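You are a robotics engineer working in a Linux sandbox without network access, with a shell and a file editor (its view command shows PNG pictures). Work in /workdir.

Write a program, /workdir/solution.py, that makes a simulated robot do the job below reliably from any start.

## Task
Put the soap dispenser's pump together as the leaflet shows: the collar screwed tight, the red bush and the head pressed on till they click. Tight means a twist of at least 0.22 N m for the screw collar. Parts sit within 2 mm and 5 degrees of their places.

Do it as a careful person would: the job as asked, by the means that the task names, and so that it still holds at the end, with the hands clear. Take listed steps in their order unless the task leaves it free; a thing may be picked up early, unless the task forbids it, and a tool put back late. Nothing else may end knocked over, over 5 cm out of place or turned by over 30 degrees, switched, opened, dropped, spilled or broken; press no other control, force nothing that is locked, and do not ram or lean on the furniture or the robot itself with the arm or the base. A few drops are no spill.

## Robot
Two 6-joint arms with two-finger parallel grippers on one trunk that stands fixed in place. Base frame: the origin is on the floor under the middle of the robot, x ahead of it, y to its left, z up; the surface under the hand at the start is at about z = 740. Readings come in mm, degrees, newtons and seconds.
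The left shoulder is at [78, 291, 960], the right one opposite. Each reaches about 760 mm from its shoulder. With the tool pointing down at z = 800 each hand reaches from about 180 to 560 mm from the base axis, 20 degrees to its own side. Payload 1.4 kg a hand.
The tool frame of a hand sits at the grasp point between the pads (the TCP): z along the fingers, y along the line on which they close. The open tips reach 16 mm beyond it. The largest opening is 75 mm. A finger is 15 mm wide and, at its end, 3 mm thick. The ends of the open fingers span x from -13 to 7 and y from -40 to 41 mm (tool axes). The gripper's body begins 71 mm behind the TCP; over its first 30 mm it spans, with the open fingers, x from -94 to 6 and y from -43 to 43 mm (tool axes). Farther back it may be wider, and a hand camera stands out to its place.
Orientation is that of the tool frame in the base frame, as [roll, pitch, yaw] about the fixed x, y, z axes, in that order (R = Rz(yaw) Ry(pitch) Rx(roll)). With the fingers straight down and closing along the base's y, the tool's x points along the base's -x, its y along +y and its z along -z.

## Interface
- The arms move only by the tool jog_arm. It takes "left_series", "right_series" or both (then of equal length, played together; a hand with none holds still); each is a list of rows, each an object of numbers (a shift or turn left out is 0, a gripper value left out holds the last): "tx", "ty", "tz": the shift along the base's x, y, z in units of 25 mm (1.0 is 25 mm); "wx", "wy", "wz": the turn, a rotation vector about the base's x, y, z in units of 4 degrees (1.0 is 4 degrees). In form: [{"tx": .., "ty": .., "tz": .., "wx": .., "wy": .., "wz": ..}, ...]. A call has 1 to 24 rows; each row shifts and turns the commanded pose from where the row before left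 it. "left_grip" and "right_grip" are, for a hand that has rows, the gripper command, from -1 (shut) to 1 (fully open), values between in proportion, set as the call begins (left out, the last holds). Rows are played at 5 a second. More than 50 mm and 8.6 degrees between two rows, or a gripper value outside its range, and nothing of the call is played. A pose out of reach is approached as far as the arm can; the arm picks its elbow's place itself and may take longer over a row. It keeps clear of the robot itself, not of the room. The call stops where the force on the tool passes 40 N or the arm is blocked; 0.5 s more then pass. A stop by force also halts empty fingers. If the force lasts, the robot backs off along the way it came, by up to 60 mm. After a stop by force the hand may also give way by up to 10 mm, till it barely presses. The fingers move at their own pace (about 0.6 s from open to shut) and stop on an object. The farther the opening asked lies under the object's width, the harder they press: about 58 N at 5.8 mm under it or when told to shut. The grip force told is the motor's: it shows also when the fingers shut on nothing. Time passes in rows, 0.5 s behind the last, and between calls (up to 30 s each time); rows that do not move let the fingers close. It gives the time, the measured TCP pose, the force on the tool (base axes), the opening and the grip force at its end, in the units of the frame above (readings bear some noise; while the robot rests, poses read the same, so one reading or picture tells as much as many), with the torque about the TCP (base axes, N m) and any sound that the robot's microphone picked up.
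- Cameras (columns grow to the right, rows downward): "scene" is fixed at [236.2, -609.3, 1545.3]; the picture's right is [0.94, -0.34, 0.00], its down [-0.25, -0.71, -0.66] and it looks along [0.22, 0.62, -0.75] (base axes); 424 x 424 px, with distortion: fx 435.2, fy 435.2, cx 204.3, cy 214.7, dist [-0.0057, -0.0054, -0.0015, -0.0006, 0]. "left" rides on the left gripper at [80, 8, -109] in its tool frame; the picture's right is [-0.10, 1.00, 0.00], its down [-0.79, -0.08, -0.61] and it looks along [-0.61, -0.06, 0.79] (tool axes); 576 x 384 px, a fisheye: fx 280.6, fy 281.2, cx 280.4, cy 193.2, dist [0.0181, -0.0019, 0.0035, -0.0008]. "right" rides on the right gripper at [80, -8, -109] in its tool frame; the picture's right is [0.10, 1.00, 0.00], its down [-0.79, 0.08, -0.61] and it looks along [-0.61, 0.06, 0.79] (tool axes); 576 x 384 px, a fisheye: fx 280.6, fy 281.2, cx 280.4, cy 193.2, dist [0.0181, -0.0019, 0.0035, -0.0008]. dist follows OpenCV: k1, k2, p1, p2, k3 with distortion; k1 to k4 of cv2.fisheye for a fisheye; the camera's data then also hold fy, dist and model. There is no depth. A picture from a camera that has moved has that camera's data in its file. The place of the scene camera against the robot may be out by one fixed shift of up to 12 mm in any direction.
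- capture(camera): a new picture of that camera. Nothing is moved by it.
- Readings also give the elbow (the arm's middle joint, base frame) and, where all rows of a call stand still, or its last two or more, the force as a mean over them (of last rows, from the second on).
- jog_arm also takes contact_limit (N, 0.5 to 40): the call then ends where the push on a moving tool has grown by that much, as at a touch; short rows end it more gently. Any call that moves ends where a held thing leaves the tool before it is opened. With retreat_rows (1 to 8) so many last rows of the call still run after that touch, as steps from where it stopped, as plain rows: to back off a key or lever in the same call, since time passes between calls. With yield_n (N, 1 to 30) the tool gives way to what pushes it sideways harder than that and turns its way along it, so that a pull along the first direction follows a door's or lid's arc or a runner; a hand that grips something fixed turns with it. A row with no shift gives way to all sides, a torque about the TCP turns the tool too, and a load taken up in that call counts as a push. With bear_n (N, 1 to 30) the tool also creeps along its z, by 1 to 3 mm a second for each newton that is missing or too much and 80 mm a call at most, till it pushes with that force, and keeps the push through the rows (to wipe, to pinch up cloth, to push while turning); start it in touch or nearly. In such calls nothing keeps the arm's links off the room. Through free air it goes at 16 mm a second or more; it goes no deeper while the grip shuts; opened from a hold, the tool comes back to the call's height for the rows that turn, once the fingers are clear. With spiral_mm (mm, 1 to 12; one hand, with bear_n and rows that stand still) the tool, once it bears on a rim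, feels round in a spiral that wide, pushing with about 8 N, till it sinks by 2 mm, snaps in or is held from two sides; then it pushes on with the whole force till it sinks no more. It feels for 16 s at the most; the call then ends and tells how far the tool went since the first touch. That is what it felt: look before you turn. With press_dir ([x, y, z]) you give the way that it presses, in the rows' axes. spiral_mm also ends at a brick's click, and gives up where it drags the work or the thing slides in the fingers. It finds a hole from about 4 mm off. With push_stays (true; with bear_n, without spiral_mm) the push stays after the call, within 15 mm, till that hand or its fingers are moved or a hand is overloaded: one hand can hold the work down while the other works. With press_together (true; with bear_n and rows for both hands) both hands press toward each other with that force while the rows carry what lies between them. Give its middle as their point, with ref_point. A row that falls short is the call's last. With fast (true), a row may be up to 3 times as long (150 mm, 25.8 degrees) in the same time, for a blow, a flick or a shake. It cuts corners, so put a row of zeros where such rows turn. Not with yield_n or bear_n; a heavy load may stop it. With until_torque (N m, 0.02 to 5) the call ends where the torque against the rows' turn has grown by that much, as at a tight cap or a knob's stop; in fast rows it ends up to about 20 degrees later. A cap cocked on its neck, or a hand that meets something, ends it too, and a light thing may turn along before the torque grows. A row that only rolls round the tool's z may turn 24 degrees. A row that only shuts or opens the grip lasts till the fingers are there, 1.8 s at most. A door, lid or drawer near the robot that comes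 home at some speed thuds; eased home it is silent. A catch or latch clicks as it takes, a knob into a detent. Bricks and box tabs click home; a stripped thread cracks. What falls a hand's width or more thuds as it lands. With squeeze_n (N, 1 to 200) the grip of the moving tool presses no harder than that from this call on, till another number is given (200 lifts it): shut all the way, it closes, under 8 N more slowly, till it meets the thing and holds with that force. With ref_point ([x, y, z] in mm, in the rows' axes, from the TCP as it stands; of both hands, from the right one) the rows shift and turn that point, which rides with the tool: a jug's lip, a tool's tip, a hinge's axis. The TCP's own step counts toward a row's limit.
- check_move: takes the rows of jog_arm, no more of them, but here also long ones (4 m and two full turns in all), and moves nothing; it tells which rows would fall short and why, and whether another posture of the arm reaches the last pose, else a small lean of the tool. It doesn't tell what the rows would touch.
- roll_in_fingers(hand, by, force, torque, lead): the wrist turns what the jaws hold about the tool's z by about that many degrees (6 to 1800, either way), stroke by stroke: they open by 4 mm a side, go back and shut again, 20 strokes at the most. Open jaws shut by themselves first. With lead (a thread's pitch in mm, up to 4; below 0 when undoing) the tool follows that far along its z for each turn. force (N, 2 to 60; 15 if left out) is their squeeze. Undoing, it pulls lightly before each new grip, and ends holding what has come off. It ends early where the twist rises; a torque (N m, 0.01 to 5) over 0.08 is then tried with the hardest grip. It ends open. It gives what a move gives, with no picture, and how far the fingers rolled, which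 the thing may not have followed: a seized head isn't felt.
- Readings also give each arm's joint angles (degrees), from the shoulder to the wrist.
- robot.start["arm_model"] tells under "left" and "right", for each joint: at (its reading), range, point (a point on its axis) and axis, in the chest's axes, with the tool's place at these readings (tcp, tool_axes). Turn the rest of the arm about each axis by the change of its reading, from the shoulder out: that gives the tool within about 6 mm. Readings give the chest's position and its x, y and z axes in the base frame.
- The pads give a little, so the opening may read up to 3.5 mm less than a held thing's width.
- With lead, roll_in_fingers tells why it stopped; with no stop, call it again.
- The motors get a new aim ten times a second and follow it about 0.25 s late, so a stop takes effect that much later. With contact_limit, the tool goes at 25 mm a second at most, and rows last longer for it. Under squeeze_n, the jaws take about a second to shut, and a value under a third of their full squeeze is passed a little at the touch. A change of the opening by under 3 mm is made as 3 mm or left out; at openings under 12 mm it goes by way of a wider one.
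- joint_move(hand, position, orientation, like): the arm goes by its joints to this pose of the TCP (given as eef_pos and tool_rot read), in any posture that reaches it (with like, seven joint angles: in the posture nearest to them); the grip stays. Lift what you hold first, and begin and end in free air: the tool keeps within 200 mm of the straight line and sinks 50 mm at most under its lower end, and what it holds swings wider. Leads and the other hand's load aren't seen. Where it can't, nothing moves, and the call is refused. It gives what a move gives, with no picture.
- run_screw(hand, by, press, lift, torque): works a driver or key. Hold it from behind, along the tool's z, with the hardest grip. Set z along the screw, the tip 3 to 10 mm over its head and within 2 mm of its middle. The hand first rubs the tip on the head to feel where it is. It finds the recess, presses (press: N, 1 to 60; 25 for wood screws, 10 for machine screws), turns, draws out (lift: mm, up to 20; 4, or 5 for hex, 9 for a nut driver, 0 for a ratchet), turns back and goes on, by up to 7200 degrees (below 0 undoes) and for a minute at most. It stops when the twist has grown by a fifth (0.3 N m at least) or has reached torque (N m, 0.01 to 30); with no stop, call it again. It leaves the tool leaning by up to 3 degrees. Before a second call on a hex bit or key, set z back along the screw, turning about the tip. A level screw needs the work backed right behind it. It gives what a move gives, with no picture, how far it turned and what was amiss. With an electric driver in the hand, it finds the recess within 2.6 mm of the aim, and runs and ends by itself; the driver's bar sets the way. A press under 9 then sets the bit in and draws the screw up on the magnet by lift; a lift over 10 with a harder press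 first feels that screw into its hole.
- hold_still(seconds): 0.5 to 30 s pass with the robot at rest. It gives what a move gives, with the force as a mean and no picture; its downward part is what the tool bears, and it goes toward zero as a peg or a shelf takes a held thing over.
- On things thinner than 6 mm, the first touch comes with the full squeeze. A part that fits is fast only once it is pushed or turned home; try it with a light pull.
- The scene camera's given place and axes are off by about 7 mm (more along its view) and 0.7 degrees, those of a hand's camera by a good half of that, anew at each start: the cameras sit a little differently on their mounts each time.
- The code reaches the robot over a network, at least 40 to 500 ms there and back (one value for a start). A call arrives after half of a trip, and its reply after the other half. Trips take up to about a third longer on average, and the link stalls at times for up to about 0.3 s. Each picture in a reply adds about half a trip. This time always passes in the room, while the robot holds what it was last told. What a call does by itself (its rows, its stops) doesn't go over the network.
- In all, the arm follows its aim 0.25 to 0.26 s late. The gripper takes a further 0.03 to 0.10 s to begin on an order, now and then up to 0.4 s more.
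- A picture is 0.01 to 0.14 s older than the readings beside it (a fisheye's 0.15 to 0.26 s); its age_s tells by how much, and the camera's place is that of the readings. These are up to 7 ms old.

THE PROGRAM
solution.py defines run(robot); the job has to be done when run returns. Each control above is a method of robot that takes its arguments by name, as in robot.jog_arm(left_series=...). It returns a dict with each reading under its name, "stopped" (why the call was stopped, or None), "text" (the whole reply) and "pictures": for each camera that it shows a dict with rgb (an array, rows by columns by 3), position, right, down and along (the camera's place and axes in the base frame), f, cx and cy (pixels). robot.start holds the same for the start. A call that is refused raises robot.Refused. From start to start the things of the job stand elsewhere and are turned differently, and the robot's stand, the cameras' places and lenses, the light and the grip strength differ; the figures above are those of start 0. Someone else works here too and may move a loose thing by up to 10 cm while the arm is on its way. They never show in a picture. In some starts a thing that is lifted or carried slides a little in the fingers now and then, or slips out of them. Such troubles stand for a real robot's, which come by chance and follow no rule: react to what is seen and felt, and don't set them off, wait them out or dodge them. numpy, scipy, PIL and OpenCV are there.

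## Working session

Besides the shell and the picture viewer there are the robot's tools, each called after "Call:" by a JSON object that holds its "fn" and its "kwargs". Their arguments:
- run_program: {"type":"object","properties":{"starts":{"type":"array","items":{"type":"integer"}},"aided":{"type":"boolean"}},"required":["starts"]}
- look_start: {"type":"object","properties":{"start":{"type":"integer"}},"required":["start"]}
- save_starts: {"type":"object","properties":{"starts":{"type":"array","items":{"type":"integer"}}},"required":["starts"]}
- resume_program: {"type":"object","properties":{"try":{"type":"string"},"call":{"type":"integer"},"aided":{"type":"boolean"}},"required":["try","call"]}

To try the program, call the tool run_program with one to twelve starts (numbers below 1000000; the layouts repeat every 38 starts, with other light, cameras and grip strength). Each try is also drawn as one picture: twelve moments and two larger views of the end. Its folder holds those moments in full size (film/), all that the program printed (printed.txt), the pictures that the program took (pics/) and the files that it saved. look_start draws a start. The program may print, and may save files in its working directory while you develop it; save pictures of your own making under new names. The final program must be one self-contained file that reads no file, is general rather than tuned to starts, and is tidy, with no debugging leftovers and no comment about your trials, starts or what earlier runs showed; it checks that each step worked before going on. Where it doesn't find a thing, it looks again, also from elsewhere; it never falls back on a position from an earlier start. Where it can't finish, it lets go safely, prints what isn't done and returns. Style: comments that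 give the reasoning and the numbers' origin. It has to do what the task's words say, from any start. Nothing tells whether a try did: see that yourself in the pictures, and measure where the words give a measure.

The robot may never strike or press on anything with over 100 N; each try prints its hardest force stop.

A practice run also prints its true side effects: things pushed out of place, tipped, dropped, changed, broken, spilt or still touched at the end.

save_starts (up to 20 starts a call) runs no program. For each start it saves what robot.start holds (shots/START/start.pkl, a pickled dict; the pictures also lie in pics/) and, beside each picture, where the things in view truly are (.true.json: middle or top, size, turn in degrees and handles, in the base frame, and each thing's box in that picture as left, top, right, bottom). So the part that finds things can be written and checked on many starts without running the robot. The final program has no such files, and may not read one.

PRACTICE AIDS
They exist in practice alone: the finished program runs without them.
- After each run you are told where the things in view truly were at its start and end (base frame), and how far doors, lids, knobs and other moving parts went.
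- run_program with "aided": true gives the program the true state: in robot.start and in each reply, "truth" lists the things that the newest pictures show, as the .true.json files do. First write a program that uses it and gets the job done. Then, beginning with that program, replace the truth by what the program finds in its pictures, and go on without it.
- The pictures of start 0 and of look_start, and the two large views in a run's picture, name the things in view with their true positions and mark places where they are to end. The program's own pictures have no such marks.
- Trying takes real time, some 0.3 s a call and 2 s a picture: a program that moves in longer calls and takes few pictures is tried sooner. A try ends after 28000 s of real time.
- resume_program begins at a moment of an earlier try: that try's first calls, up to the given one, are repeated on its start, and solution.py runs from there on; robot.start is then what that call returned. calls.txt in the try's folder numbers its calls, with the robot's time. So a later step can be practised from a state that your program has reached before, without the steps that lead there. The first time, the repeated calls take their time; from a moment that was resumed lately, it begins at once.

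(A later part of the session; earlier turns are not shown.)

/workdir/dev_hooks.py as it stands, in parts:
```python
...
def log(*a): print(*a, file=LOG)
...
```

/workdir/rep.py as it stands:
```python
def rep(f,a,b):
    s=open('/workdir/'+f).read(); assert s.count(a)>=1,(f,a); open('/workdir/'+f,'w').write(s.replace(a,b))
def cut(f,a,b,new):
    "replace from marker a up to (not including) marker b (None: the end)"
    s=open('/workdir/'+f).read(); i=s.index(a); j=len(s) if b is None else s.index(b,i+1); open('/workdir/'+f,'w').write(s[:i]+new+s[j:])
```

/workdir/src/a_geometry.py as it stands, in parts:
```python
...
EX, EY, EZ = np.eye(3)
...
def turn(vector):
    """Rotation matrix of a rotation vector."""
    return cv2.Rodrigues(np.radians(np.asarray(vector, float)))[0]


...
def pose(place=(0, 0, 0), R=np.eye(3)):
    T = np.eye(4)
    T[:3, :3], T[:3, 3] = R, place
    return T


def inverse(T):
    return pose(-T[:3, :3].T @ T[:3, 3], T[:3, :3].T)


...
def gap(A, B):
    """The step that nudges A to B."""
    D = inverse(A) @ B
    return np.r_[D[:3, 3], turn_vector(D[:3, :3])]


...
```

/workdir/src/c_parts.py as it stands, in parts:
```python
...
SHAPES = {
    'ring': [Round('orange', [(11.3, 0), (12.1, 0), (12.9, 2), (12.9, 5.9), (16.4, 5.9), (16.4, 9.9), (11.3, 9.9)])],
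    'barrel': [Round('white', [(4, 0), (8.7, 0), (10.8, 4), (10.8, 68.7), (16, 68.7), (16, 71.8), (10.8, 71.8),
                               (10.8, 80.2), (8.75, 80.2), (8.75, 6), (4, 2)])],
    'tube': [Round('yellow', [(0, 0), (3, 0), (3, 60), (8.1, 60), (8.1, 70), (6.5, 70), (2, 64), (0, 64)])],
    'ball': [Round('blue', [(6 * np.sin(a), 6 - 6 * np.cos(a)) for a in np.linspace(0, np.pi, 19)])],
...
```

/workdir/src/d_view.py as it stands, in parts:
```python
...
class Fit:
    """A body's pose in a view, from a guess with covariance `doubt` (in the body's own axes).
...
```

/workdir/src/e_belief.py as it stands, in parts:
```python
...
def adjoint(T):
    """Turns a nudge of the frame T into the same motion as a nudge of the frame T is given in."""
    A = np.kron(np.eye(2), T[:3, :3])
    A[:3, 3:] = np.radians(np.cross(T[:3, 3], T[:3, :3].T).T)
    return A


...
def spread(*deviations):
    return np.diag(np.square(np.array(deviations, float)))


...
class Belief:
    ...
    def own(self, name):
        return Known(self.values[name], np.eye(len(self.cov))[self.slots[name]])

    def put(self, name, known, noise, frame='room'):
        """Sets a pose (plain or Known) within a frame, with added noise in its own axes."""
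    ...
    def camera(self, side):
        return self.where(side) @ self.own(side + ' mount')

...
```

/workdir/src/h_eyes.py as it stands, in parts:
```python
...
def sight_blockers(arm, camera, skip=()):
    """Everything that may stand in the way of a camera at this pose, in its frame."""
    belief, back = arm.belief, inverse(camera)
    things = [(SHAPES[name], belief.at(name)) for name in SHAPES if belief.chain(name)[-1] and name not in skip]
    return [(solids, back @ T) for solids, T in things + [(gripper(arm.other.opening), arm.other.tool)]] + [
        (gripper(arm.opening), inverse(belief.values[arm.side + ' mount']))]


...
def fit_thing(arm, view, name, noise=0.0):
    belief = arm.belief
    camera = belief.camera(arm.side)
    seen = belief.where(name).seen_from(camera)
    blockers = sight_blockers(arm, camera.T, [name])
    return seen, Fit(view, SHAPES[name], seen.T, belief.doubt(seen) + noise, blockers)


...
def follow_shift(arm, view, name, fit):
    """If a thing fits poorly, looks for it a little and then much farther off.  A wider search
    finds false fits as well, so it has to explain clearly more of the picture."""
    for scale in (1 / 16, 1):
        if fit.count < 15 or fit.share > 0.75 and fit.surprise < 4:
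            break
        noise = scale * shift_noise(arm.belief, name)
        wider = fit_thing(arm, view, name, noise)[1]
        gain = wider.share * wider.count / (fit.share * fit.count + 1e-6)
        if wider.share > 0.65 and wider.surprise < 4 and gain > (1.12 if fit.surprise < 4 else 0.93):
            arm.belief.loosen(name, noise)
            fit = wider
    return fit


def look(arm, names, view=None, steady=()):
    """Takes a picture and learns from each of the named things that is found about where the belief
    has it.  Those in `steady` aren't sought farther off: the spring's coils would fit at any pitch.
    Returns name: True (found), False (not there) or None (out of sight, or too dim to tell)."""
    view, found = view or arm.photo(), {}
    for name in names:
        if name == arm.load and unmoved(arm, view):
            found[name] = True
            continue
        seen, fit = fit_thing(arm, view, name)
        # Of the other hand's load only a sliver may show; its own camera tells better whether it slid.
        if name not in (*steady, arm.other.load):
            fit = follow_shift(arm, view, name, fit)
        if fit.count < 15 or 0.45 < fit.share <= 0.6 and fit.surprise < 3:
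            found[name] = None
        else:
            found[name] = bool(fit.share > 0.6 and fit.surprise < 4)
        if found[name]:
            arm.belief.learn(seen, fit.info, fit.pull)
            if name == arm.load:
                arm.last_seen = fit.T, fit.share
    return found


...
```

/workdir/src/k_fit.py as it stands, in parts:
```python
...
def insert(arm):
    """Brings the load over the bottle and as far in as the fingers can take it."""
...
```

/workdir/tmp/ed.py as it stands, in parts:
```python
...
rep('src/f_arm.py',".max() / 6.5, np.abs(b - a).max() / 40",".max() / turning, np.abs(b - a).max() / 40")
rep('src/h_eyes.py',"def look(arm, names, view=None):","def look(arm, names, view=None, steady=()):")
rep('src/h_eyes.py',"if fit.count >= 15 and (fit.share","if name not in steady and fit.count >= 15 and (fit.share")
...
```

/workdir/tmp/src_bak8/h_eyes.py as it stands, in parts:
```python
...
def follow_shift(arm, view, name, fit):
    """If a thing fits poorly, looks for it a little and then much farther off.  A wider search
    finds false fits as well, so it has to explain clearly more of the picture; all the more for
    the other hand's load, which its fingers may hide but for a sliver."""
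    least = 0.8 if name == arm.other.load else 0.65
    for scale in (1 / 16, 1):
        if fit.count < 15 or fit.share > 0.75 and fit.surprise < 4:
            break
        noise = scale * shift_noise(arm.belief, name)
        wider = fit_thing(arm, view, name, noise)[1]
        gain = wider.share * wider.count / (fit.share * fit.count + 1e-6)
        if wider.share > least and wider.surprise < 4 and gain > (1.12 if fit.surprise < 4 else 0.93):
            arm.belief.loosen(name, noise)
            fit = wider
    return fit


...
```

```bash
cd /workdir; cat src/f_arm.py src/g_room.py
```

```text
# ======================================================================================
# Moving an arm.
# ======================================================================================

class Trouble(Exception):
    """A step didn't work; the text says how."""


# Friction stops each motor this far short of its aim, give or take SCATTER (degrees).
DEAD_BAND = np.array([0.19, 0.48, 0.40, 0.28, 0.31, 0.25])
SCATTER = 0.13
STIFFNESS = np.array([80, 80, 80, 10, 10, 10])      # N m a radian, from pressing on the table
OPEN = 75.0


def between(A, B, share):
    """The pose part of the way from A to B, on a straight line."""
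    return nudge(A, share * gap(A, B))


def ramp_to(a, b, pace, turning=6.5):
    """Even steps from one posture to another: `pace` mm and `turning` degrees of the tool at most."""
    tools = links(a + (b - a) * np.linspace(0, 1, 5)[:, None])[:, 6]
    steps = np.array([gap(A, B) for A, B in zip(tools, tools[1:])])
    count = int(4 * max(norm(steps[:, :3]).max() / pace, norm(steps[:, 3:]).max() / turning, np.abs(b - a).max() / 40)) + 1
    return a + (b - a) * np.arange(1, count + 1)[:, None] / count


class Arm:
    """Moves are planned in the motors' angles and handed over as rows of tool steps, so that each
    joint's dead band can be made up for by itself."""

    def __init__(self, side, robot, belief):
        self.side, self.robot, self.belief = side, robot, belief
        self.other, self.grey, self.clicked = None, None, False
        self.load, self.width = None, 0     # what the fingers hold, and how wide it is there
        self.last_seen = None               # the load's last fit in this hand's camera: pose and share
        self.note(robot.start)
        self.aim = self.q.copy()        # where the motors were last told to go
        self.shy = 0.0                  # further room that the robot has asked for between the arms

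    @property
    def q(self):
        return self.belief.motors[self.side]

    @property
    def tool(self):
        return self.belief.at(self.side)

    def note(self, reply):
        """Takes the readings of a reply.  The joint angles are rounded to 0.1 degree, which is
        0.7 mm at the tool, so they are refined by the tool's and the elbow's readings."""
        side, mirror = self.side, 1 if self.side == 'right' else -1
        a = reply[side + '_joint angles']
        rough = np.array([mirror * a[0], a[1], a[3], a[4], mirror * (a[5] - 90), mirror * a[6]])
        roll, pitch, yaw = reply[side + '_tool_rot']
        read = pose(np.subtract(reply[side + '_eef_pos'], SHOULDERS[side]),
                    turn(yaw * EZ) @ turn(pitch * EY) @ turn(roll * EX))
        elbow = np.subtract(reply[side + '_elbow'], SHOULDERS[side])

        def misses(step):
            frames = links(rough + step)
            off = gap(read, frames[6])
            return np.r_[step / 0.04, off[:3] / 0.1, off[3:] / 0.04, (frames[2, :3, 3] - elbow) / 0.1]

        self.belief.move(side, rough - np.linalg.lstsq(slopes(misses, 6), misses(np.zeros(6)), rcond=None)[0])
        self.opening = reply[side + '_grip_width']
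        self.force = np.array(reply.get(side + '_mean force', reply[side + '_wrist_force']))
        self.clicked |= 'snap' in str(reply.get('heard'))
        self.reply = reply

    def motors_for(self, T):
        """The motors' angles that truly put the tool at T (or a stack); NaN where none do."""
        true = joints_for(inverse(self.belief.values[self.side + ' base']) @ T)
        q = true
        for _ in range(2):
            q = q + true - self.belief.true_joints(self.side, q)
        return np.where(((q > RANGES[:, 0]) & (q < RANGES[:, 1])).all(-1, keepdims=True), q, np.nan)

    def frames(self, q):
        return self.belief.values[self.side + ' base'] @ links(self.belief.true_joints(self.side, q))

    def play(self, aims, opening=None, **options):
        """Sends the motors through the aims, one a row.  Returns whether `until_torque` stopped it;
        any other stop is a trouble."""
        if opening is not None:
            options[self.side + '_grip'] = float(np.clip(2 * opening / OPEN - 1, -1, 1))
        aims = [q for a, b in zip([self.aim, *aims], aims) for q in ramp_to(a, b, 44, 7.5)]
        for first in range(0, len(aims), 24):
            batch = np.array([self.aim, *aims[first:first + 24]])
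            tools = links(batch)[:, 6]
            steps = [np.r_[(B - A)[:3, 3] / 25, turn_vector(B[:3, :3] @ A[:3, :3].T) / 4]
                     for A, B in zip(tools, tools[1:])]
            rows = [dict(zip(('tx', 'ty', 'tz', 'wx', 'wy', 'wz'), step.tolist())) for step in steps]
            try:
                self.note(self.robot.jog_arm(**{self.side + '_series': rows}, **options))
            except self.robot.Refused as refusal:
                raise Trouble('a move was refused: %s' % refusal)
            self.aim = batch[-1]
            # After a stop, or a row that fell short, the robot's own aim is about where the arm is.
            why = self.reply['stopped'] or 'short by' in self.reply['text'] and 'a pose was out of reach'
            if why:
                self.aim = self.q
                self.shy += 3 * ('the other arm' in self.reply['text'])
                if 'torque grew' in why:
                    return True
                raise Trouble(why.split(';')[0])
        return False

    def relax(self):
        """Stops pushing on whatever the hand touches."""
        self.play([self.q + self.sag(self.q)] * 3)

    def make_up(self, short):
        """The robot adds up the steps to an aim of its own, which drifts from ours by some millimetres.
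        That shows in what the motors fall short by."""
        self.aim = self.aim - 0.3 * np.clip(short, -0.5, 0.5)

    def strain_for(self, q, push, twist=0.0):
        """How far beyond the postures q the motors must aim to push the load straight down with
        `push` N, and to twist it clockwise with `twist` N m.  Aiming lower would not do: the
        wrist is so much softer than the arm that the hand would swerve."""
        point = carry(self.belief.values[self.load], SHAPES[self.load][0].middle) if self.load else 15 * EZ
        levers = adjoint(pose(-point)) @ joint_levers(q)
        down = -self.frames(q)[6, 2, :3]
        return np.degrees((np.degrees(push * down @ levers[:3]) / 1000 + twist * down @ levers[3:]) / STIFFNESS)

    def sag(self, q):
        """The strain that bears the load.  Only the bottle, with its 3 N, bends the arm: by up to 25 mm."""
        return self.strain_for(q, -3.0) if self.load == 'bottle' else 0.0

    def follow(self, path, pace=30.0, free=True, push=0.0, **options):
        """Goes through motor angles, `pace` mm a row at most, leading each joint by its dead band.
        Unless it is meant to touch something, the arm has to get there."""
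        aims = []
        for a, b in zip([self.q, *path], path):
            way = np.clip((b - a) / 0.1, -1, 1)
            aims += [q + self.sag(q) + way * DEAD_BAND + (push and self.strain_for(q, push)) for q in ramp_to(a, b, pace)]
        stopped = self.play(aims + aims[-1:], **options)
        if free:
            short = path[-1] - self.q
            missed = joint_levers(self.q) @ short
            if norm(missed[:3]) > 18 or norm(missed[3:]) > 4:
                log('SHORT', self.side, path[-1], self.q, self.other.q)
                self.relax()
                self.aim = self.q + self.sag(self.q)
                raise Trouble('the %s arm fell short of its aim' % self.side)
            self.make_up(short * (np.abs(b - a) > 0.3))
        return stopped

    def straight(self, goal, start=None):
        """Motor angles along the straight line to the tool pose `goal`."""
        start = self.tool if start is None else start
        step = gap(start, goal)
        count = int(max(norm(step[:3]) / 10, norm(step[3:]) / 5)) + 1
        return self.motors_for(np.array([between(start, goal, k / count) for k in range(1, count + 1)]))

    def line(self, goal, pace=15.0, **options):
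        path = self.straight(goal)
        if np.isnan(path).any():
            raise Trouble('a straight move leaves the reach of the arm')
        return self.follow(path, pace, **options)

    def step_joints(self, change):
        """A small move of some joints, while the others rest in the middle of their dead bands."""
        way, start = np.sign(change), self.q
        change = change + (way * SLACK + self.belief.slack[self.side]) * (way != 0)
        aim = start + change + self.sag(start) + way * DEAD_BAND
        self.play([(self.aim + aim) / 2, aim])
        self.make_up(start + change - self.q)

    def settle(self, goal, tip, across=0.4, along=1.0, tilt=1.0, axis=EZ, tries=10):
        """Brings the tool's point `tip` to where it is in the pose `goal`, within tolerances across
        and along an axis of the room.  Every joint that moves adds its scatter, so each step
        takes the few joints that promise the least error.  Returns whether it got there."""
        to_axis = swing(axis, EZ)
        for attempt in range(tries + 1):
            T = self.tool
            into = to_axis @ T[:3, :3]
            weigh = np.diag(1 / np.array([across, across, along, tilt, tilt, 5 * tilt]))
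            weigh = weigh @ np.kron(np.eye(2), into) @ adjoint(pose(-tip))
            miss = weigh @ gap(T, goal)
            if max(norm(miss[:2]), abs(miss[2]), norm(miss[3:])) < 1:
                return True
            if attempt == tries:
                return False
            levers, best = weigh @ joint_levers(self.q), (np.inf, None)
            for chosen in (np.arange(1, 64)[:, None] >> np.arange(6)) % 2 > 0:
                A, change = levers[:, chosen], np.zeros(6)
                change[chosen] = np.linalg.solve(A.T @ A + 1e-3 * np.eye(chosen.sum()), A.T @ miss)
                # Scatter counts half: an unlucky step can be taken again.
                cost = norm(miss - levers @ change) ** 2 + 0.5 * SCATTER ** 2 * np.sum(A * A)
                best = min(best, (cost, change), key=lambda option: option[0])
            self.step_joints(best[1])

    def fingers(self, opening, squeeze=None):
        options = {} if squeeze is None else {'squeeze_n': squeeze}
        self.play([self.aim] * (1 if squeeze is None else 6), opening, **options)

    def photo(self):
        picture = self.robot.capture(camera=self.side)['pictures'][self.side]
        return self.develop(picture)

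    def develop(self, picture):
        """A View that also remembers who took it, and in which posture."""
        view = View(picture, self.grey)
        view.arm, view.q = self, self.q
        view.hands = gripper(self.opening), (gripper(self.other.opening), self.other.tool)
        return view


# ======================================================================================
# Keeping clear: the arms as balls, against the things as the belief has them.
# ======================================================================================

STAND = [box('grey', (-200, 165), (-380, 380), (0, 905), 200)] + [
    cup('grey', 75, 0, 895, 1020, (x, y, 0)) for x, y, _ in SHOULDERS.values()]
FAR = 40.0          # clearances are told up to this
LOT = np.random.default_rng(0)


def finger_balls(opening):
    """Balls (x, y, z, radius) that fill the two fingers, in the tool's frame."""
    balls = []
    for z in (14.5, 12, 9, 5, 0, -6, -13, -22, -33, -46):
        radius = np.interp(z, (-58, -13, 16), (11, 3.1, 1.3))
        near, far = np.interp(z, (-58, 16), (9.5, 7)) - radius, np.interp(z, (-58, 16), (-68, -5.5)) + radius
        y = opening / 2 + radius + np.interp(z, (-58, 16), (2, 0))
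        for x in np.linspace(near, far, int((near - far) / max(2 * radius, 4)) + 2):
            balls += [(x, y, z, radius), (x, -y, z, radius)]
    return np.array(balls)


def arm_balls(side, opening):
    """Balls round an arm, by link.  The hand has the fingers, their roots, the plate that these run on,
    the motor and the camera on its bracket.  The balls are a little larger than what they stand for."""
    roots = [(x, y, -63, 13.5) for x in np.linspace(-84, -1, 7) for y in (opening / 2 + 15, -opening / 2 - 15)]
    plate = [(x, y, -85, 19) for x in np.linspace(-79, -9, 4) for y in np.linspace(-29, 29, 4)]
    motor = [(-44, 0, -115, 38), (-44, 0, -145, 40)]
    camera = [(x, MOUNTS[side][1, 3], z, radius) for x, z, radius in ((84, -113, 26), (55, -128, 12), (30, -130, 12), (5, -130, 12))]
    return {1: np.array([(0, 0, z, 50) for z in (180, 220)]),
            2: np.array([(0, 0, 10, 54), (-38, 0, 40, 78), (-42, 0, 90, 50), (-33, 0, 130, 42), (-23, 0, 170, 40),
                         (-10, 0, 210, 42), (0, 0, 252, 48)]),
            4: np.array([(0, 0, 0, 44), (-38, 0, 0, 38), (-72, 0, 0, 38)]),
            6: np.vstack([finger_balls(opening), roots, plate, motor, camera])}


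def load_balls(name):
    """Balls round a carried thing, in its own frame."""
    balls = []
    for solid in SHAPES[name]:
        if isinstance(solid, Round):
            ends = min(solid.radius / 2, (solid.high - solid.low) / 2)
            heights = np.linspace(solid.low + ends, solid.high - ends, int((solid.high - solid.low) / 10) + 2)
            balls += [(0, 0, z, solid.radius) for z in heights]
        else:
            balls += [(*corner, 3) for corner in solid.corners]
    return np.array(balls)


def placed_balls(arm, q, opening, with_load, as_read=False):
    """Centres (posture, ball, xyz) and radii of an arm's balls for a stack of postures: where they
    truly are, or where the robot takes them to be."""
    frames, sets = pose(SHOULDERS[arm.side]) @ links(q) if as_read else arm.frames(q), arm_balls(arm.side, opening)
    if with_load and arm.load:
        balls = load_balls(arm.load)
        sets[6] = np.vstack([sets[6], np.c_[carry(arm.belief.values[arm.load], balls[:, :3]), balls[:, 3]]])
    centres = [np.einsum('nij,mj->nmi', frames[:, k, :3, :3], balls[:, :3]) + frames[:, k, None, :3, 3]
               for k, balls in sets.items()]
    return np.concatenate(centres, 1), np.concatenate([balls[:, 3] for balls in sets.values()])


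def ball_clearance(centres, radii, bodies):
    """The least distance, for each row of balls, to the bodies [(solids, pose)]."""
    out = np.full(centres.shape[:2], FAR)
    radii = np.broadcast_to(radii, out.shape)
    for solids, T in bodies:
        back = inverse(T)
        for solid in solids:
            near = norm(centres - carry(T, solid.middle)) < solid.extent + radii + FAR
            if near.any():
                out[near] = np.minimum(out[near], solid.distance(carry(back, centres[near])) - radii[near])
    return out.min(1)


def standing(belief, skip=()):
    """The things that aren't in a hand, as (solids, pose)."""
    return [(SHAPES[name], belief.at(name)) for name in SHAPES if {None, *SIDES, *skip}.isdisjoint(belief.chain(name))]


def clearance(arm, q, opening=None, skip=(), with_load=False, mind_other=True):
    """How far the arm stays from everything, in each of a stack of postures (-FAR if NaN)."""
    out, real = np.full(len(q), -FAR), ~np.isnan(q).any(1)
    opening = arm.opening if opening is None else opening
    if real.any():
        centres, radii = placed_balls(arm, q[real], opening, with_load)
        least = np.minimum((centres[..., 2] - radii).min(1) - TABLE,
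                           ball_clearance(centres, radii, standing(arm.belief, skip) + [(STAND, np.eye(4))]))
        out[real] = np.minimum(least, apart(arm, q[real], opening, arm.other.q[None], None, with_load) if mind_other else FAR)
    return out


def apart(arm, q, opening, others, other_opening=None, with_load=False):
    """How far the arm, in each of the postures q, stays from the other arm in all the postures
    `others`; without an opening given, the other one is as it is, load and all.  The robot stops
    an arm that by its own readings would meet the other behind the hand, so that counts too."""
    def placed(as_read):
        return (placed_balls(arm, q, opening, with_load, as_read),
                placed_balls(arm.other, others, other_opening or arm.other.opening, not other_opening, as_read))

    def least(ours, theirs, mine=None, yours=None):
        gaps = cdist(ours[0][:, :mine].reshape(-1, 3), theirs[0][:, :yours].reshape(-1, 3)) - np.tile(theirs[1][:yours], len(others))
        return (gaps.min(1).reshape(len(q), -1) - ours[1][:mine]).min(1)

    read, behind = placed(True), sum(len(balls) for link, balls in arm_balls(arm.side, OPEN).items() if link < 6)
    guarded = np.minimum(least(*read, mine=behind), least(*read, yours=behind))
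    return np.minimum(least(*placed(False)), guarded - arm.shy - arm.other.shy)


def route(arm, goal, room=14.0):
    """Postures that take the arm and its load to the posture `goal`, `room` mm clear of everything
    (less close to either end, if it begins or ends in a tight place).  None if there is no way."""
    # The sag under the bottle's weight is known to some 8 mm only.
    ends, room = np.array([arm.q, goal]), room + 10 * (arm.load == 'bottle')
    tight, tools = clearance(arm, ends, with_load=True), arm.frames(ends)[:, 6]

    def clear(q):
        away = norm(arm.frames(q)[:, 6, None, :3, 3] - tools[:, :3, 3])
        return clearance(arm, q, with_load=True) >= np.minimum(room, (tight - 1.5 + 0.1 * away).min(1))

    def free(a, b):
        q = a + (b - a) * np.linspace(0, 1, int(np.abs(b - a).max() / 1.2) + 2)[:, None]
        return clear(np.vstack([q[1:3], q[::7], q[-3:]])).all() and clear(q).all()

    if tight[1] < 0:
        return None
    if free(*ends):
        return [goal]
    # Stops on the way: drawn up or back from either end, and scattered round the ends and home.
    # The shortest way over them is tried, and a leg that proves blocked is struck out.
    drawn = np.array([shifted(T, d * way) for T in tools for d in (20, 50, 90, 140)
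                      for way in (EZ, -T[:3, 2], unit(EZ - T[:3, 2]))])
    raised = [q + (0, -lift, fold, lift - fold, 0, 0) for q in ends for lift, fold in ((10, 0), (20, 0), (25, 20), (40, 30))]
    scattered = LOT.normal([*ends, HOME[arm.side]], (20, 12, 15, 20, 20, 20), (40, 3, 6))
    stops = np.clip(np.vstack([arm.motors_for(drawn), raised, HOME[arm.side], *scattered]), *RANGES.T)
    stops = np.vstack([ends, stops[clear(stops)]])
    legs, tried = cdist(*[stops * (1, 1, 0.8, 0.5, 0.4, 0.15)] * 2) ** 1.2 + 8, set()
    while len(tried) < 400:
        before = dijkstra(legs, indices=1, return_predecessors=True)[1]
        way = [0]
        while before[way[-1]] >= 0:
            way.append(before[way[-1]])
        if way[-1] != 1:
            return None
        for a, b in zip(way, way[1:]):
            if (a, b) not in tried:
                tried.add((a, b))
                if not free(stops[a], stops[b]):
                    legs[a, b] = legs[b, a] = np.inf
                    break
        else:
            return list(stops[way[1:]])
    return None


def bearing(arm, point):
    """The direction of a point from an arm's shoulder."""
    x, y, _ = point - SHOULDERS[arm.side]
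    return np.degrees(np.arctan2(y, x))


def hand_turn(heading, pitch):
    """The hand with its fingers down, then swung forward by `pitch`, seen to face `heading`."""
    return turn(heading * EZ) @ turn(-pitch * EY) @ np.diag([-1.0, 1, -1])


# Where an arm waits: above its own side of the table, clear of the middle.
HOME = {side: joints_for(pose((250, 40 * sign, 60), hand_turn(0, 15))) for side, sign in zip(SIDES, (1, -1))}


def travel(arm, goal, pace=35.0, opening=None):
    """Takes the arm to a posture by a free way; there the fingers go to `opening`.  If there is no
    way, the other arm goes home first; failing that, a narrower way will do."""
    if np.isnan(goal).any():
        raise Trouble('a place is out of reach of the %s arm' % arm.side)
    if norm(goal - arm.q) > 1.5:
        path = route(arm, goal)
        if path is None:
            away = route(arm.other, HOME[arm.other.side])
            if away is not None:
                arm.other.follow(away, pace)
            path = route(arm, goal) or route(arm, goal, 7.0)
        if path is None:
            raise Trouble('no free way for the %s arm' % arm.side)
        arm.follow(path, pace)
    if opening is not None and abs(opening - arm.opening) > 2:
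        arm.fingers(opening)


def make_way(arm, postures):
    """Sends the other arm home if it is near where this one is going."""
    if apart(arm, postures, OPEN, arm.other.q[None], with_load=True).min() < 35:
        travel(arm.other, HOME[arm.other.side])
```

```bash
cd /workdir; sed -n 95,259p src/d_view.py; cat src/l_screw.py; cat rep.py sm.sh lg.sh
```

```text
    return norm(rows[:, OUTWARD]) > 0


class Outline:
    """The points of a body's outline that a view shows, about `spacing` pixels apart.
    T is the body's pose and `others` lists (solids, pose), all in the camera's frame.
    `trusted` picks the rows of the outline to use."""

    def __init__(self, view, solids, T, others=(), spacing=2.0, trusted=None):
        eye = inverse(T)[:3, 3]
        parts = [solid.outline(eye) for solid in solids]
        rows = np.vstack(parts)
        colours = np.repeat([solid.colour for solid in solids], [len(part) for part in parts])
        P = carry(T, rows[:, PLACE])
        length = rows[:, LENGTH] * norm(np.cross(rows[:, ALONG] @ T[:3, :3].T, unit(P)))
        covered = np.cumsum(length / norm(P) * view.focal[0] * (1 if trusted is None else trusted(rows)))
        self.spacing = max(spacing, covered[-1] * spacing / 1200)       # long outlines are thinned
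        keep = np.diff((covered / self.spacing).astype(int), prepend=0) > 0
        keep[keep] = ~hidden(P[keep], np.zeros(3), [(solids, T)])
        self.whole = keep.sum()
        keep[keep] = view.shows(view.pixel(P[keep])) & ~hidden(P[keep], np.zeros(3), others)
        self.view, self.rows, self.colours = view, rows[keep], colours[keep]
        self.on_rim = on_rim(self.rows)
        self.count = keep.sum()

    def project(self, T):
        """Pixels, their normals (out of the body), and how a nudge of T moves them that way."""
        view, local, R = self.view, self.rows[:, PLACE], T[:3, :3]
        P = carry(T, local)
        pixels = view.pixel(P)
        J = np.stack([view.pixel(P + 1e-3 * axis) - pixels for axis in R.T], -1) * 1e3
        along = unit(np.einsum('nij,nj->ni', J, self.rows[:, ALONG]))
        normals = along[:, ::-1] * [1, -1]
        outward = np.einsum('nij,nj->ni', J, self.rows[:, OUTWARD])
        normals *= np.where(np.sum(normals * outward, 1) < 0, -1, 1)[:, None]
        by_shift = np.einsum('ni,nij->nj', normals, J)
        return pixels, normals, np.c_[by_shift, np.radians(np.cross(local, by_shift))]

    def likeness(self, pixels):
        """How well the pixels (one row per point) match the colour of each point's solid."""
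        out = np.zeros(pixels.shape[:2], np.float32)
        for colour in set(self.colours):
            mine = self.colours == colour
            out[mine] = sample(self.view.likeness(colour), pixels[mine])
        return out

    def edges(self, pixels, normals, reach):
        """Edges in the picture across each point: their offsets, and how much each looks like ours."""
        t = np.arange(-reach - 2, reach + 2.1, 0.5)
        line = pixels[:, None] + normals[:, None] * t[:, None]
        aside = (normals[:, ::-1] * [-1, 1])[:, None]
        rgb = sum(sample(self.view.rgb, line + k * aside, cv2.INTER_CUBIC) for k in (-1, 0, 1)) / 3
        step = norm(rgb[:, 2:] - rgb[:, :-2])
        before, here, after = step[:, 2:-4], step[:, 3:-3], step[:, 4:-2]
        offsets = t[4:-4] + 0.25 * np.clip((before - after) / np.minimum(before - 2 * here + after, -1e-6), -1, 1)
        like = self.likeness(line)
        colour = np.where(self.on_rim[:, None], like[:, :-8], np.minimum(like[:, :-8], like[:, 8:]))
        # Grain gives steps of up to 4 per pixel; a step of 8 counts half.
        worth = ((here >= before) & (here > after)) * here ** 2 / (here ** 2 + 8 ** 2)
        return offsets, worth * (0.1 + 0.9 * colour)

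    def match(self, pixels, normals, shifts, reach=1.2, each=False):
        """For each shift in the picture, how well the outline then lies on edges of its colour,
        give or take `reach` pixels."""
        at, n = pixels[:, None] + shifts, normals[:, None]
        aside = n[..., ::-1] * [-1, 1]
        soft = self.view.soft
        across, along = (norm(sample(soft, at + reach * d) - sample(soft, at - reach * d)) for d in (n, aside))
        colour = 0.1 + 0.9 * self.likeness(at - max(reach, 2) * n)
        score = np.maximum(across - along, 0) / (across + 12) * colour
        return score if each else score.mean(0)

    def search(self, T, reach):
        """The best shift within `reach` pixels."""
        stride = 1 if reach < 14 else 2
        shifts = square(np.arange(-(reach // stride), reach // stride + 1) * stride)
        score = self.match(*self.project(T)[:2], shifts) * (1 - 0.15 * (norm(shifts) / reach) ** 2)
        return shifts[score.argmax()]


def misfit(solid, points, eye):
    """How far errors of the model, blur and shading may lead a fit astray, as a covariance in the
    body's own axes.  A round body is symmetric about the plane through its axis and the eye, so
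    they mostly act within that plane."""
    if not isinstance(solid, Round):
        return spread(0.15, 0.15, 0.15, 0.1, 0.1, 0.1)
    middle = points[:, 2].mean() * EZ
    sight = eye - middle
    side, none = unit(np.cross(EZ, sight)), np.zeros(3)
    modes = np.array([np.r_[0.35 * EZ, none], np.r_[0.012 * sight, none], np.r_[none, 1.0 * side],
                      np.r_[0.1 * side, none], np.r_[none, 0.3 * unit(sight)]]) @ adjoint(pose(middle)).T
    return modes.T @ modes


def discounted(info, pull, slack):
    """A measurement's information and pull, if it bears a further error of covariance `slack`."""
    discount = np.linalg.inv(np.eye(6) + info @ slack)
    return discount @ info, discount @ pull


class Fit:
    """A body's pose in a view, from a guess with covariance `doubt` (in the body's own axes).

    It holds the pose T; what the picture alone says of the nudge from the guess (`info`, `pull`,
    as Belief.learn takes them); the `count` of outline points in sight; the `share` of them that
    lie on an edge; and the `surprise`, in standard deviations, of the pose found."""

    # Blur and shading move all edges of a body alike, which no number of points averages out:
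    # by about this many pixels sideways, downward and out of the body.
    COMMON = np.array([0.15, 0.15, 0.5])
    # The spring's outline is lost in any clutter behind it, and the pale bottle's on the table.
    # So fewer of their points are found, and these less exactly.
    USUAL, COARSE = {'steel': 0.5, 'green': 0.85}, {'steel': 2.5, 'green': 2.0}

    def __init__(self, view, solids, guess, doubt, others=(), trusted=None):
        self.T, self.share, self.count, self.surprise = guess, 0.0, 0, np.inf
        coarse = self.COARSE.get(solids[0].colour, 1)
        if solids[0].colour == 'steel':
            view, trusted = view.wires(), on_rim
        outline = Outline(view, solids, guess, others, 4.0, trusted)
        if outline.count < 4:
            return
        slack = misfit(solids[0], outline.rows[:, PLACE], inverse(guess)[:3, 3]) * coarse ** 2
        doubt = doubt + slack + spread(0.05, 0.05, 0.05, 0.05, 0.05, 0.05)
        prior = np.linalg.inv(doubt)
        _, normals, J = outline.project(guess)
        play = np.sqrt(np.sum(J @ doubt * J, 1).max())
        if play > 1.2:
            shift = outline.search(guess, int(min(3 * play + 1, 40)))
            left = np.linalg.inv(J.T @ J + prior)
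            self.T = nudge(guess, left @ J.T @ (normals @ shift))
            bend = J - normals @ np.linalg.lstsq(normals, J, rcond=None)[0]
            play = np.sqrt(np.sum(bend @ doubt * bend, 1).mean())
        start = np.clip(1.5 * play, 1.2, 5)
        # Each point is drawn to the edges near it; `blur` says how near, and shrinks.
        blurs = [*np.geomspace(start, 0.7, 3 + int(2 * start)), 0.7, 0.7]
        for k, blur in enumerate(blurs):
            if k % 3 == 0:
                outline = Outline(view, solids, self.T, others, 2.0, trusted)
                if outline.count < 8:
                    return
            pixels, normals, J = outline.project(self.T)
            offsets, worth = outline.edges(pixels, normals, int(2 * blur + 2))
            worth = worth * np.exp(-0.5 * (offsets / blur) ** 2)
            total = worth.sum(1)
            self.found = total / (total + 0.15)
            misses = np.sum(worth * offsets, 1) / (total + 1e-9) + J @ gap(guess, self.T)
            A = np.c_[J, normals, outline.on_rim]
            weighed = A.T * self.found / (0.5 * coarse) ** 2
            H, g = weighed @ A, weighed @ misses
            # Till the last round the outline has to stay on the edges, so they get no common shift.
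            common = self.COMMON * (coarse if k == len(blurs) - 1 else 0.01)
            drop = H[:6, 6:] @ np.linalg.inv(H[6:, 6:] + np.diag(common ** -2))
            self.info, self.pull = H[:6, :6] - drop @ H[6:, :6], g[:6] - drop @ g[6:]
            step = np.linalg.solve(self.info + prior, self.pull)
            self.T = nudge(guess, step)
        self.info, self.pull = discounted(self.info, self.pull, slack)
        self.outline, self.count = outline, outline.count
        self.share = np.average(self.found > 0.5, weights=0.2 + outline.on_rim) / self.USUAL.get(solids[0].colour, 1)
        self.surprise = np.sqrt(step @ prior @ step)

    def closeness(self):
        pixels, normals, _ = self.outline.project(self.T)
        rim = self.outline.on_rim
        return np.average(self.outline.match(pixels, normals, np.zeros((1, 2)), each=True)[:, 0], weights=0.01 + rim)


# ======================================================================================
# Screwing the collar down.
# ======================================================================================

STACK = ['bottle', *SEATS][:-1]
WIDE = 52           # the opening with which the fingers swing back round the collar


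def collar_grips(arm, centre, headings, pitch, raised=0):
    """Postures with the fingers round the collar.  Their tips stay at one height while it sinks."""
    foot = np.r_[centre[:2], TABLE + raised]
    return arm.motors_for(np.array([shifted(hand_on(143, heading, pitch), foot) for heading in headings]))


def longest_run(good):
    edges = np.flatnonzero(np.diff(np.r_[0, good, 0])).reshape(-1, 2)
    return np.arange(*max(edges, key=np.ptp, default=(0, 0)))


def plan_screwing(arm, foot):
    """For a bottle that stands at `foot`: how the other hand can hold its body, and which way and
    how far this one can then turn the collar.  Returns (cost, the turning arm, the holding hand's
    pose, its way back, the stroke's headings, the turning hand's pitch), or just (inf,)."""
    holder = arm.other
    holds = np.array([shifted(hand_on(floor, bearing(holder, foot) + h, pitch), foot) for h in range(-180, 180, 15)
                      for pitch, floor in ((-65, 70), (-70, 70), (-70, 80), (-70, 90), (-76, 90), (74, 80), (82, 92))])
    backs = -50 * unit(holds[:, :3, 2] * (1, 1, 0))
    drawn = holds.copy()
    drawn[:, :3, 3] += backs
    q = np.array([holder.motors_for(holds), holder.motors_for(drawn)])
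    room = np.min([clearance(holder, stage, OPEN, STACK, mind_other=False) for stage in q], 0)
    # A holding hand with its camera underneath sees the bottle poorly.
    costs = strain(q).max(0) / 4 + np.maximum(12 - room, 0) / 3 + (holds[:, 2, 0] < 0)
    headings, best = bearing(arm, foot) + np.arange(130, -131, -5), (np.inf,)
    for pitch in (15, 25, 35):
        # The turning hand must be able to rise from anywhere on its stroke.
        grips = np.array([collar_grips(arm, foot, headings, pitch, raised) for raised in (0, 25, 60)])
        usable = (clearance(arm, grips[0], WIDE, STACK, mind_other=False) > 10) & ~np.isnan(grips).any((0, 2))
        for k in np.flatnonzero((room > 4) & (costs < best[0] - 1) & usable.any()):
            gaps = np.zeros(len(headings))
            gaps[usable] = apart(arm, grips[:, usable].reshape(-1, 6), WIDE, q[0, k][None], 62).reshape(3, -1).min(0)
            for margin in (10, 15, 20, 25):
                run = longest_run(gaps > margin)
                cost = costs[k] + 25 / max(len(run) - 5, 1) + (25 - margin) / 5
                if len(run) > 9 and cost < best[0]:
                    best = cost, arm, holds[k], backs[k], headings[run], pitch
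    return best


def hold_bottle(holder, hold, back):
    belief = holder.belief
    planned = belief.at('bottle')[:3, 3]
    holder.fingers(OPEN)
    travel(holder, holder.motors_for(shifted(hold, back)))
    for away in (back / 2, 0):
        look(holder, ['bottle'])
        goal = shifted(hold, belief.at('bottle')[:3, 3] - planned + away)
        holder.line(goal)
    holder.settle(goal, 10 * EZ, across=1.0, along=2, tilt=1.5)
    holder.fingers(0, 50)
    log('   holding', holder.opening)
    if abs(holder.opening - 59) > 4:
        raise Trouble('the fingers did not close on the bottle')


def twist(arm):
    """The clockwise twist that an arm's motors put on the collar, and the least of it that the other's take up."""
    return arm.reply[arm.side + '_moment'][2], -arm.reply[arm.other.side + '_moment'][2]


def tighten(arm, room):
    """Winds up the twist, for `room` degrees at most.  Returns whether it reached the mark."""
    arm.fingers(0, 55)
    start = arm.q
    for want in (0.5, 0.7, 0.8, 0.9) + (1.0,) * 8 + (1.2,) * 8:
        arm.play([arm.q + arm.strain_for(arm.q, 5, want)] * 3)
        log('   tighten', want, twist(arm), (arm.q - start)[5])
        if twist(arm)[0] > 0.48 and twist(arm)[1] > 0.3:
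            return True
        if norm(gap(arm.frames(start)[6], arm.tool)[3:]) > room:
            break
    return False


def swing_round(arm, path, end):
    here = norm(path - arm.q).argmin()
    arm.follow(path[np.linspace(here, end, abs(end - here) + 1).round().astype(int)])


def screw(arms):
    """One hand holds the bottle, as it would spin on the table at 0.2 N m; the other turns."""
    belief = arms[0].belief
    foot = belief.at('bottle')[:3, 3]
    plan = min((plan_screwing(arm, foot) for arm in arms), key=lambda plan: plan[0])
    if len(plan) == 1:
        raise Trouble('no room for a hand on the bottle')
    _, arm, hold, back, headings, pitch = plan
    log('screw', plan[0], arm.side, headings[[0, -1]], pitch)
    above = collar_grips(arm, foot, headings, pitch, 60)
    entry = strain(above).argmin()
    travel(arm.other, HOME[arm.other.side])
    travel(arm, above[entry], opening=WIDE)
    # Resting on the thread's start, the collar's foot is at 135 mm; screwed home, at 129.
    stand_on_axis(belief, 'collar', 133, 3)
    if not look(arm, ['collar', 'bottle'])['collar']:
        raise Gone('bottle')
    hold_bottle(arm.other, hold, back)
    path = collar_grips(arm, belief.at('collar')[:3, 3], headings, pitch)
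    arm.line(arm.frames(path[entry])[6], 10)
    # The thread takes about two turns.  The last 20 degrees of a stroke are kept for tightening.
    for stroke in range(1100 // int(np.ptp(headings[:-4])) + 3):
        swing_round(arm, path, 0)
        if stroke < 3:
            look(arm, ['collar', 'bottle'])
            path = collar_grips(arm, belief.at('collar')[:3, 3], headings, pitch)
        arm.settle(arm.frames(path[0])[6], 13 * EZ, across=1.2, along=2, tilt=2)
        arm.fingers(0, 20)
        if abs(arm.opening - 40) > 3:
            raise Trouble('the fingers did not close on the collar')
        stopped = arm.follow(path[1:-4], free=False, push=5, until_torque=0.15)
        log('   stroke', stopped, twist(arm))
        tight = (stopped or twist(arm)[0] > 0.2) and tighten(arm, 20)
        arm.relax()
        arm.fingers(WIDE)
        if tight:
            break
    else:
        raise Trouble('the collar does not get tight')
    swing_round(arm, path, entry)
    arm.follow([above[entry]], 15)
    arm.other.fingers(OPEN)
    arm.other.line(shifted(arm.other.tool, back))
    belief.loosen('bottle', spread(3, 3, 0, 0, 0, 10))
    stand_on_axis(belief, 'collar', 131, 3)
    found = [look(eye, ['bottle', 'collar'])['collar'] for eye in arms]
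    log('   collar', found, belief.values['collar'][:3, 3])
    return not any(found) or belief.values['collar'][2, 3] < 132.5
def rep(f,a,b):
    s=open('/workdir/'+f).read(); assert s.count(a)>=1,(f,a); open('/workdir/'+f,'w').write(s.replace(a,b))
def cut(f,a,b,new):
    "replace from marker a up to (not including) marker b (None: the end)"
    s=open('/workdir/'+f).read(); i=s.index(a); j=len(s) if b is None else s.index(b,i+1); open('/workdir/'+f,'w').write(s[:i]+new+s[j:])
#!/bin/bash
# sm.sh run : one-screen summary
for d in /workdir/runs/$1*; do echo "== ${d##*/} $(cat $d/printed.txt | head -c 150 | tr '\n' ' ') $(grep '^time' $d/log.txt | awk '{printf "real %.0f calls %d",$2,$4}')"
grep -E "^TROUBLE|SEATED.*False|  lost|SHORT|thud|left the tool|  attempt|Error|would meet" $d/log.txt | sed "s/^ *! [0-9]* jog_arm//; s/[(']//g; s/,)//; s/TROUBLE/T/; s/  */ /g; s/.*would meet/GUARD/" | cut -c1-90 | awk '{if(!($0 in c))o[n++]=$0; c[$0]++} END{for(i=0;i<n&&i<'${2:-10}';i++)printf "   %dx %s\n",c[o[i]],o[i]}'; done
#!/bin/bash
# lg.sh run start frompattern
sed -n "/$3/,\$p" /workdir/runs/$1*_start$2/log.txt | grep -v "share 0.00\|fit long\|fit short" | sed 's/\[ */[/; s/  */ /g' | awk '/look #/{printf "\n%s%s", $2, substr($3,1,1); next} /^ still/{printf " still %s %s %s m%s;",$2,$5,$7,$9; next} /^ fit/{printf " %s %s %s s%s;", $2,$3,$5,$7; next} {printf "\n%s", $0}' | grep -v "^ *File\|^ *[~^]" | cut -c1-${4:-200}; echo
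```

```bash
cd /workdir; cp -r src tmp/src_bak9; cat > tmp/e1.py <<'EOF'
import sys; sys.path.insert(0,'/workdir')
from rep import *
rep('src/h_eyes.py','''def look(arm, names, view=None, steady=()):''','''def follow_swing(arm, view, name, fit):
    """A load may swing about the pads by more than one fit follows, and the soft ring may lean as
    well.  So fits are begun from several such poses.  Returns whether one is clearly better; the
    belief then has the load there."""
    belief, pads = arm.belief, pose(13 * EZ)
    held, mount = belief.values[name], belief.own(arm.side + ' mount')
    blockers = sight_blockers(arm, belief.camera(arm.side).T, [name])
    A = adjoint(inverse(held) @ pads)
    noise = spread(0.7, 0.7, 0.7, 1, 1, 1) + A @ spread(1, 2, 1.5, 6, 4, 5) @ A.T
    turns = itertools.product(*((range(-24, 25, 12), (-12, 0, 12)) if name == 'ring' else ([0], range(-24, 25, 12))), [0])
    best = max((Fit(view, SHAPES[name], inverse(mount.T) @ pads @ pose(R=turn(by)) @ inverse(pads) @ held, noise, blockers)
                for by in turns), key=lambda other: other.share * (other.count >= 15))
    better = best.share > 0.7 and best.share * best.count > 1.12 * fit.share * fit.count
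    log('      swing', name, best.count, '%.2f' % best.share, better, gap(held, mount.T @ best.T))
    if better:
        belief.put(name, mount @ best.T, noise, arm.side)
    return better


def look(arm, names, view=None, steady=()):''')
cut('src/h_eyes.py',"        # Of the other hand's load only a sliver","        if found[name]:",'''        # Of the other hand's load only a sliver may show; its own camera then tells better.
        sliver = name == arm.other.load and fit.count < 60
        if name not in steady and not sliver:
            fit = follow_shift(arm, view, name, fit)
        if name == arm.load and name not in steady and fit.count >= 15 and fit.share <= 0.75 and follow_swing(arm, view, name, fit):
            seen, fit = fit_thing(arm, view, name)
        if fit.count < 15 or 0.45 < fit.share <= 0.6 and fit.surprise < 3:
            found[name] = None
        else:
            found[name] = bool(fit.share > 0.6 and fit.surprise < 4) or (None if sliver else False)
''')
rep('src/h_eyes.py','''        if wider.share > 0.65 and wider.surprise < 4 and gain''','''        least = 0.8 if name == arm.other.load else 0.65
        if wider.share > least and wider.surprise < 4 and gain''')
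EOF
python3 tmp/e1.py; sed -n 1,30p src/a_geometry.py; grep -n "def turn" -A6 src/a_geometry.py; cat tmp/o1.py; cat tools_replay.py
```

```text
import collections
import copy
import itertools

import cv2
import numpy as np
from scipy.sparse.csgraph import dijkstra
from scipy.spatial import ConvexHull
from scipy.spatial.distance import cdist
from scipy.spatial.transform import Rotation

# ======================================================================================
# Geometry.  Millimetres and degrees throughout; a pose is a 4 x 4 matrix.
# ======================================================================================

EX, EY, EZ = np.eye(3)


def norm(v):
    return np.sqrt(np.einsum('...i,...i', v, v))


def unit(v):
    return v / (norm(v)[..., None] + 1e-12)


def turn(vector):
    """Rotation matrix of a rotation vector."""
    return cv2.Rodrigues(np.radians(np.asarray(vector, float)))[0]

27:def turn(vector):
28-    """Rotation matrix of a rotation vector."""
29-    return cv2.Rodrigues(np.radians(np.asarray(vector, float)))[0]
30-
31-
32:def turn_vector(R):
33-    """Rotation vector of a rotation matrix (OpenCV's own rounds small turns to zero)."""
34-    sine = np.array([R[2, 1] - R[1, 2], R[0, 2] - R[2, 0], R[1, 0] - R[0, 1]]) / 2
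35-    cosine = (np.trace(R) - 1) / 2
36-    if cosine < -0.9:
37-        return np.degrees(cv2.Rodrigues(np.ascontiguousarray(R))[0].ravel())
38-    return unit(sine) * np.degrees(np.arctan2(norm(sine), cosine))
import glob,re,collections,numpy as np
S=collections.defaultdict(list)
for d in sorted(glob.glob('/workdir/runs/05[012]*')):
    load=None
    for l in open(d+'/log.txt'):
        w=l.split()
        if not w: continue
        if w[0]=='grasp': cand=(w[1],w[2]); load=None
        if w[0]=='shut': load=cand
        if w[0] in('in',) and w[1]!='hand' or w[0] in ('down','TROUBLE'): load=None if w[0]!='TROUBLE' else load
        if w[0]=='look': side=w[2]; n=w[1]
        if w[0]=='fit' and load and w[1]==load[0] and side!=load[1]: S[w[1]].append((int(w[2]),float(w[4]),float(w[6]),d[-12:]+n))
for k,v in S.items():
    a=np.array([x[:3] for x in v]); g=a[:,0]>=15
    print(k,len(a),'count',np.percentile(a[:,0],[10,50,90]),'share',np.percentile(a[g,1],[2,10,50]).round(2) if g.any() else '','bad',[(x[0],x[1],x[2],x[3].split('t')[-1]) for x in v if x[0]>=40 and (x[1]<.5 or x[2]>4)][:9])
"exec after load(): saved looks of a run"
import json,re,glob,os
def looks(d):
    pics=sorted([f for f in glob.glob(d+'/pics/*.png') if not os.path.basename(f).startswith('000')],key=lambda f:int(os.path.basename(f).split('_')[0]))
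    return {int(f[-7:-4]):(f,pics[int(f[-7:-4])-1]) for f in sorted(glob.glob(d+'/ov/*.pkl')) if int(f[-7:-4])<=len(pics)}
def saved(pair):
    s=pickle.load(open(pair[0],'rb')); p=json.load(open(pair[1][:-4]+'.json')); p['rgb']=cv2.imread(pair[1])[:,:,::-1].copy()
    s['view']=View(p,s['grey']); back=inverse(s['camera'])
    s['blockers']=lambda n:[(SHAPES[m],back@T) for m,T in s['things'].items() if m!=n]+[(gripper(o),back@T) for T,o in s['tools'].values()]
    return s
def peers(d):
    k=None
    for l in open(d+'/log.txt'):
        m=re.search(r'look #(\d+)',l)
        if m: k=int(m[1])
        if l.split()[:1]==['peer']: yield k,l.split()[1]
```

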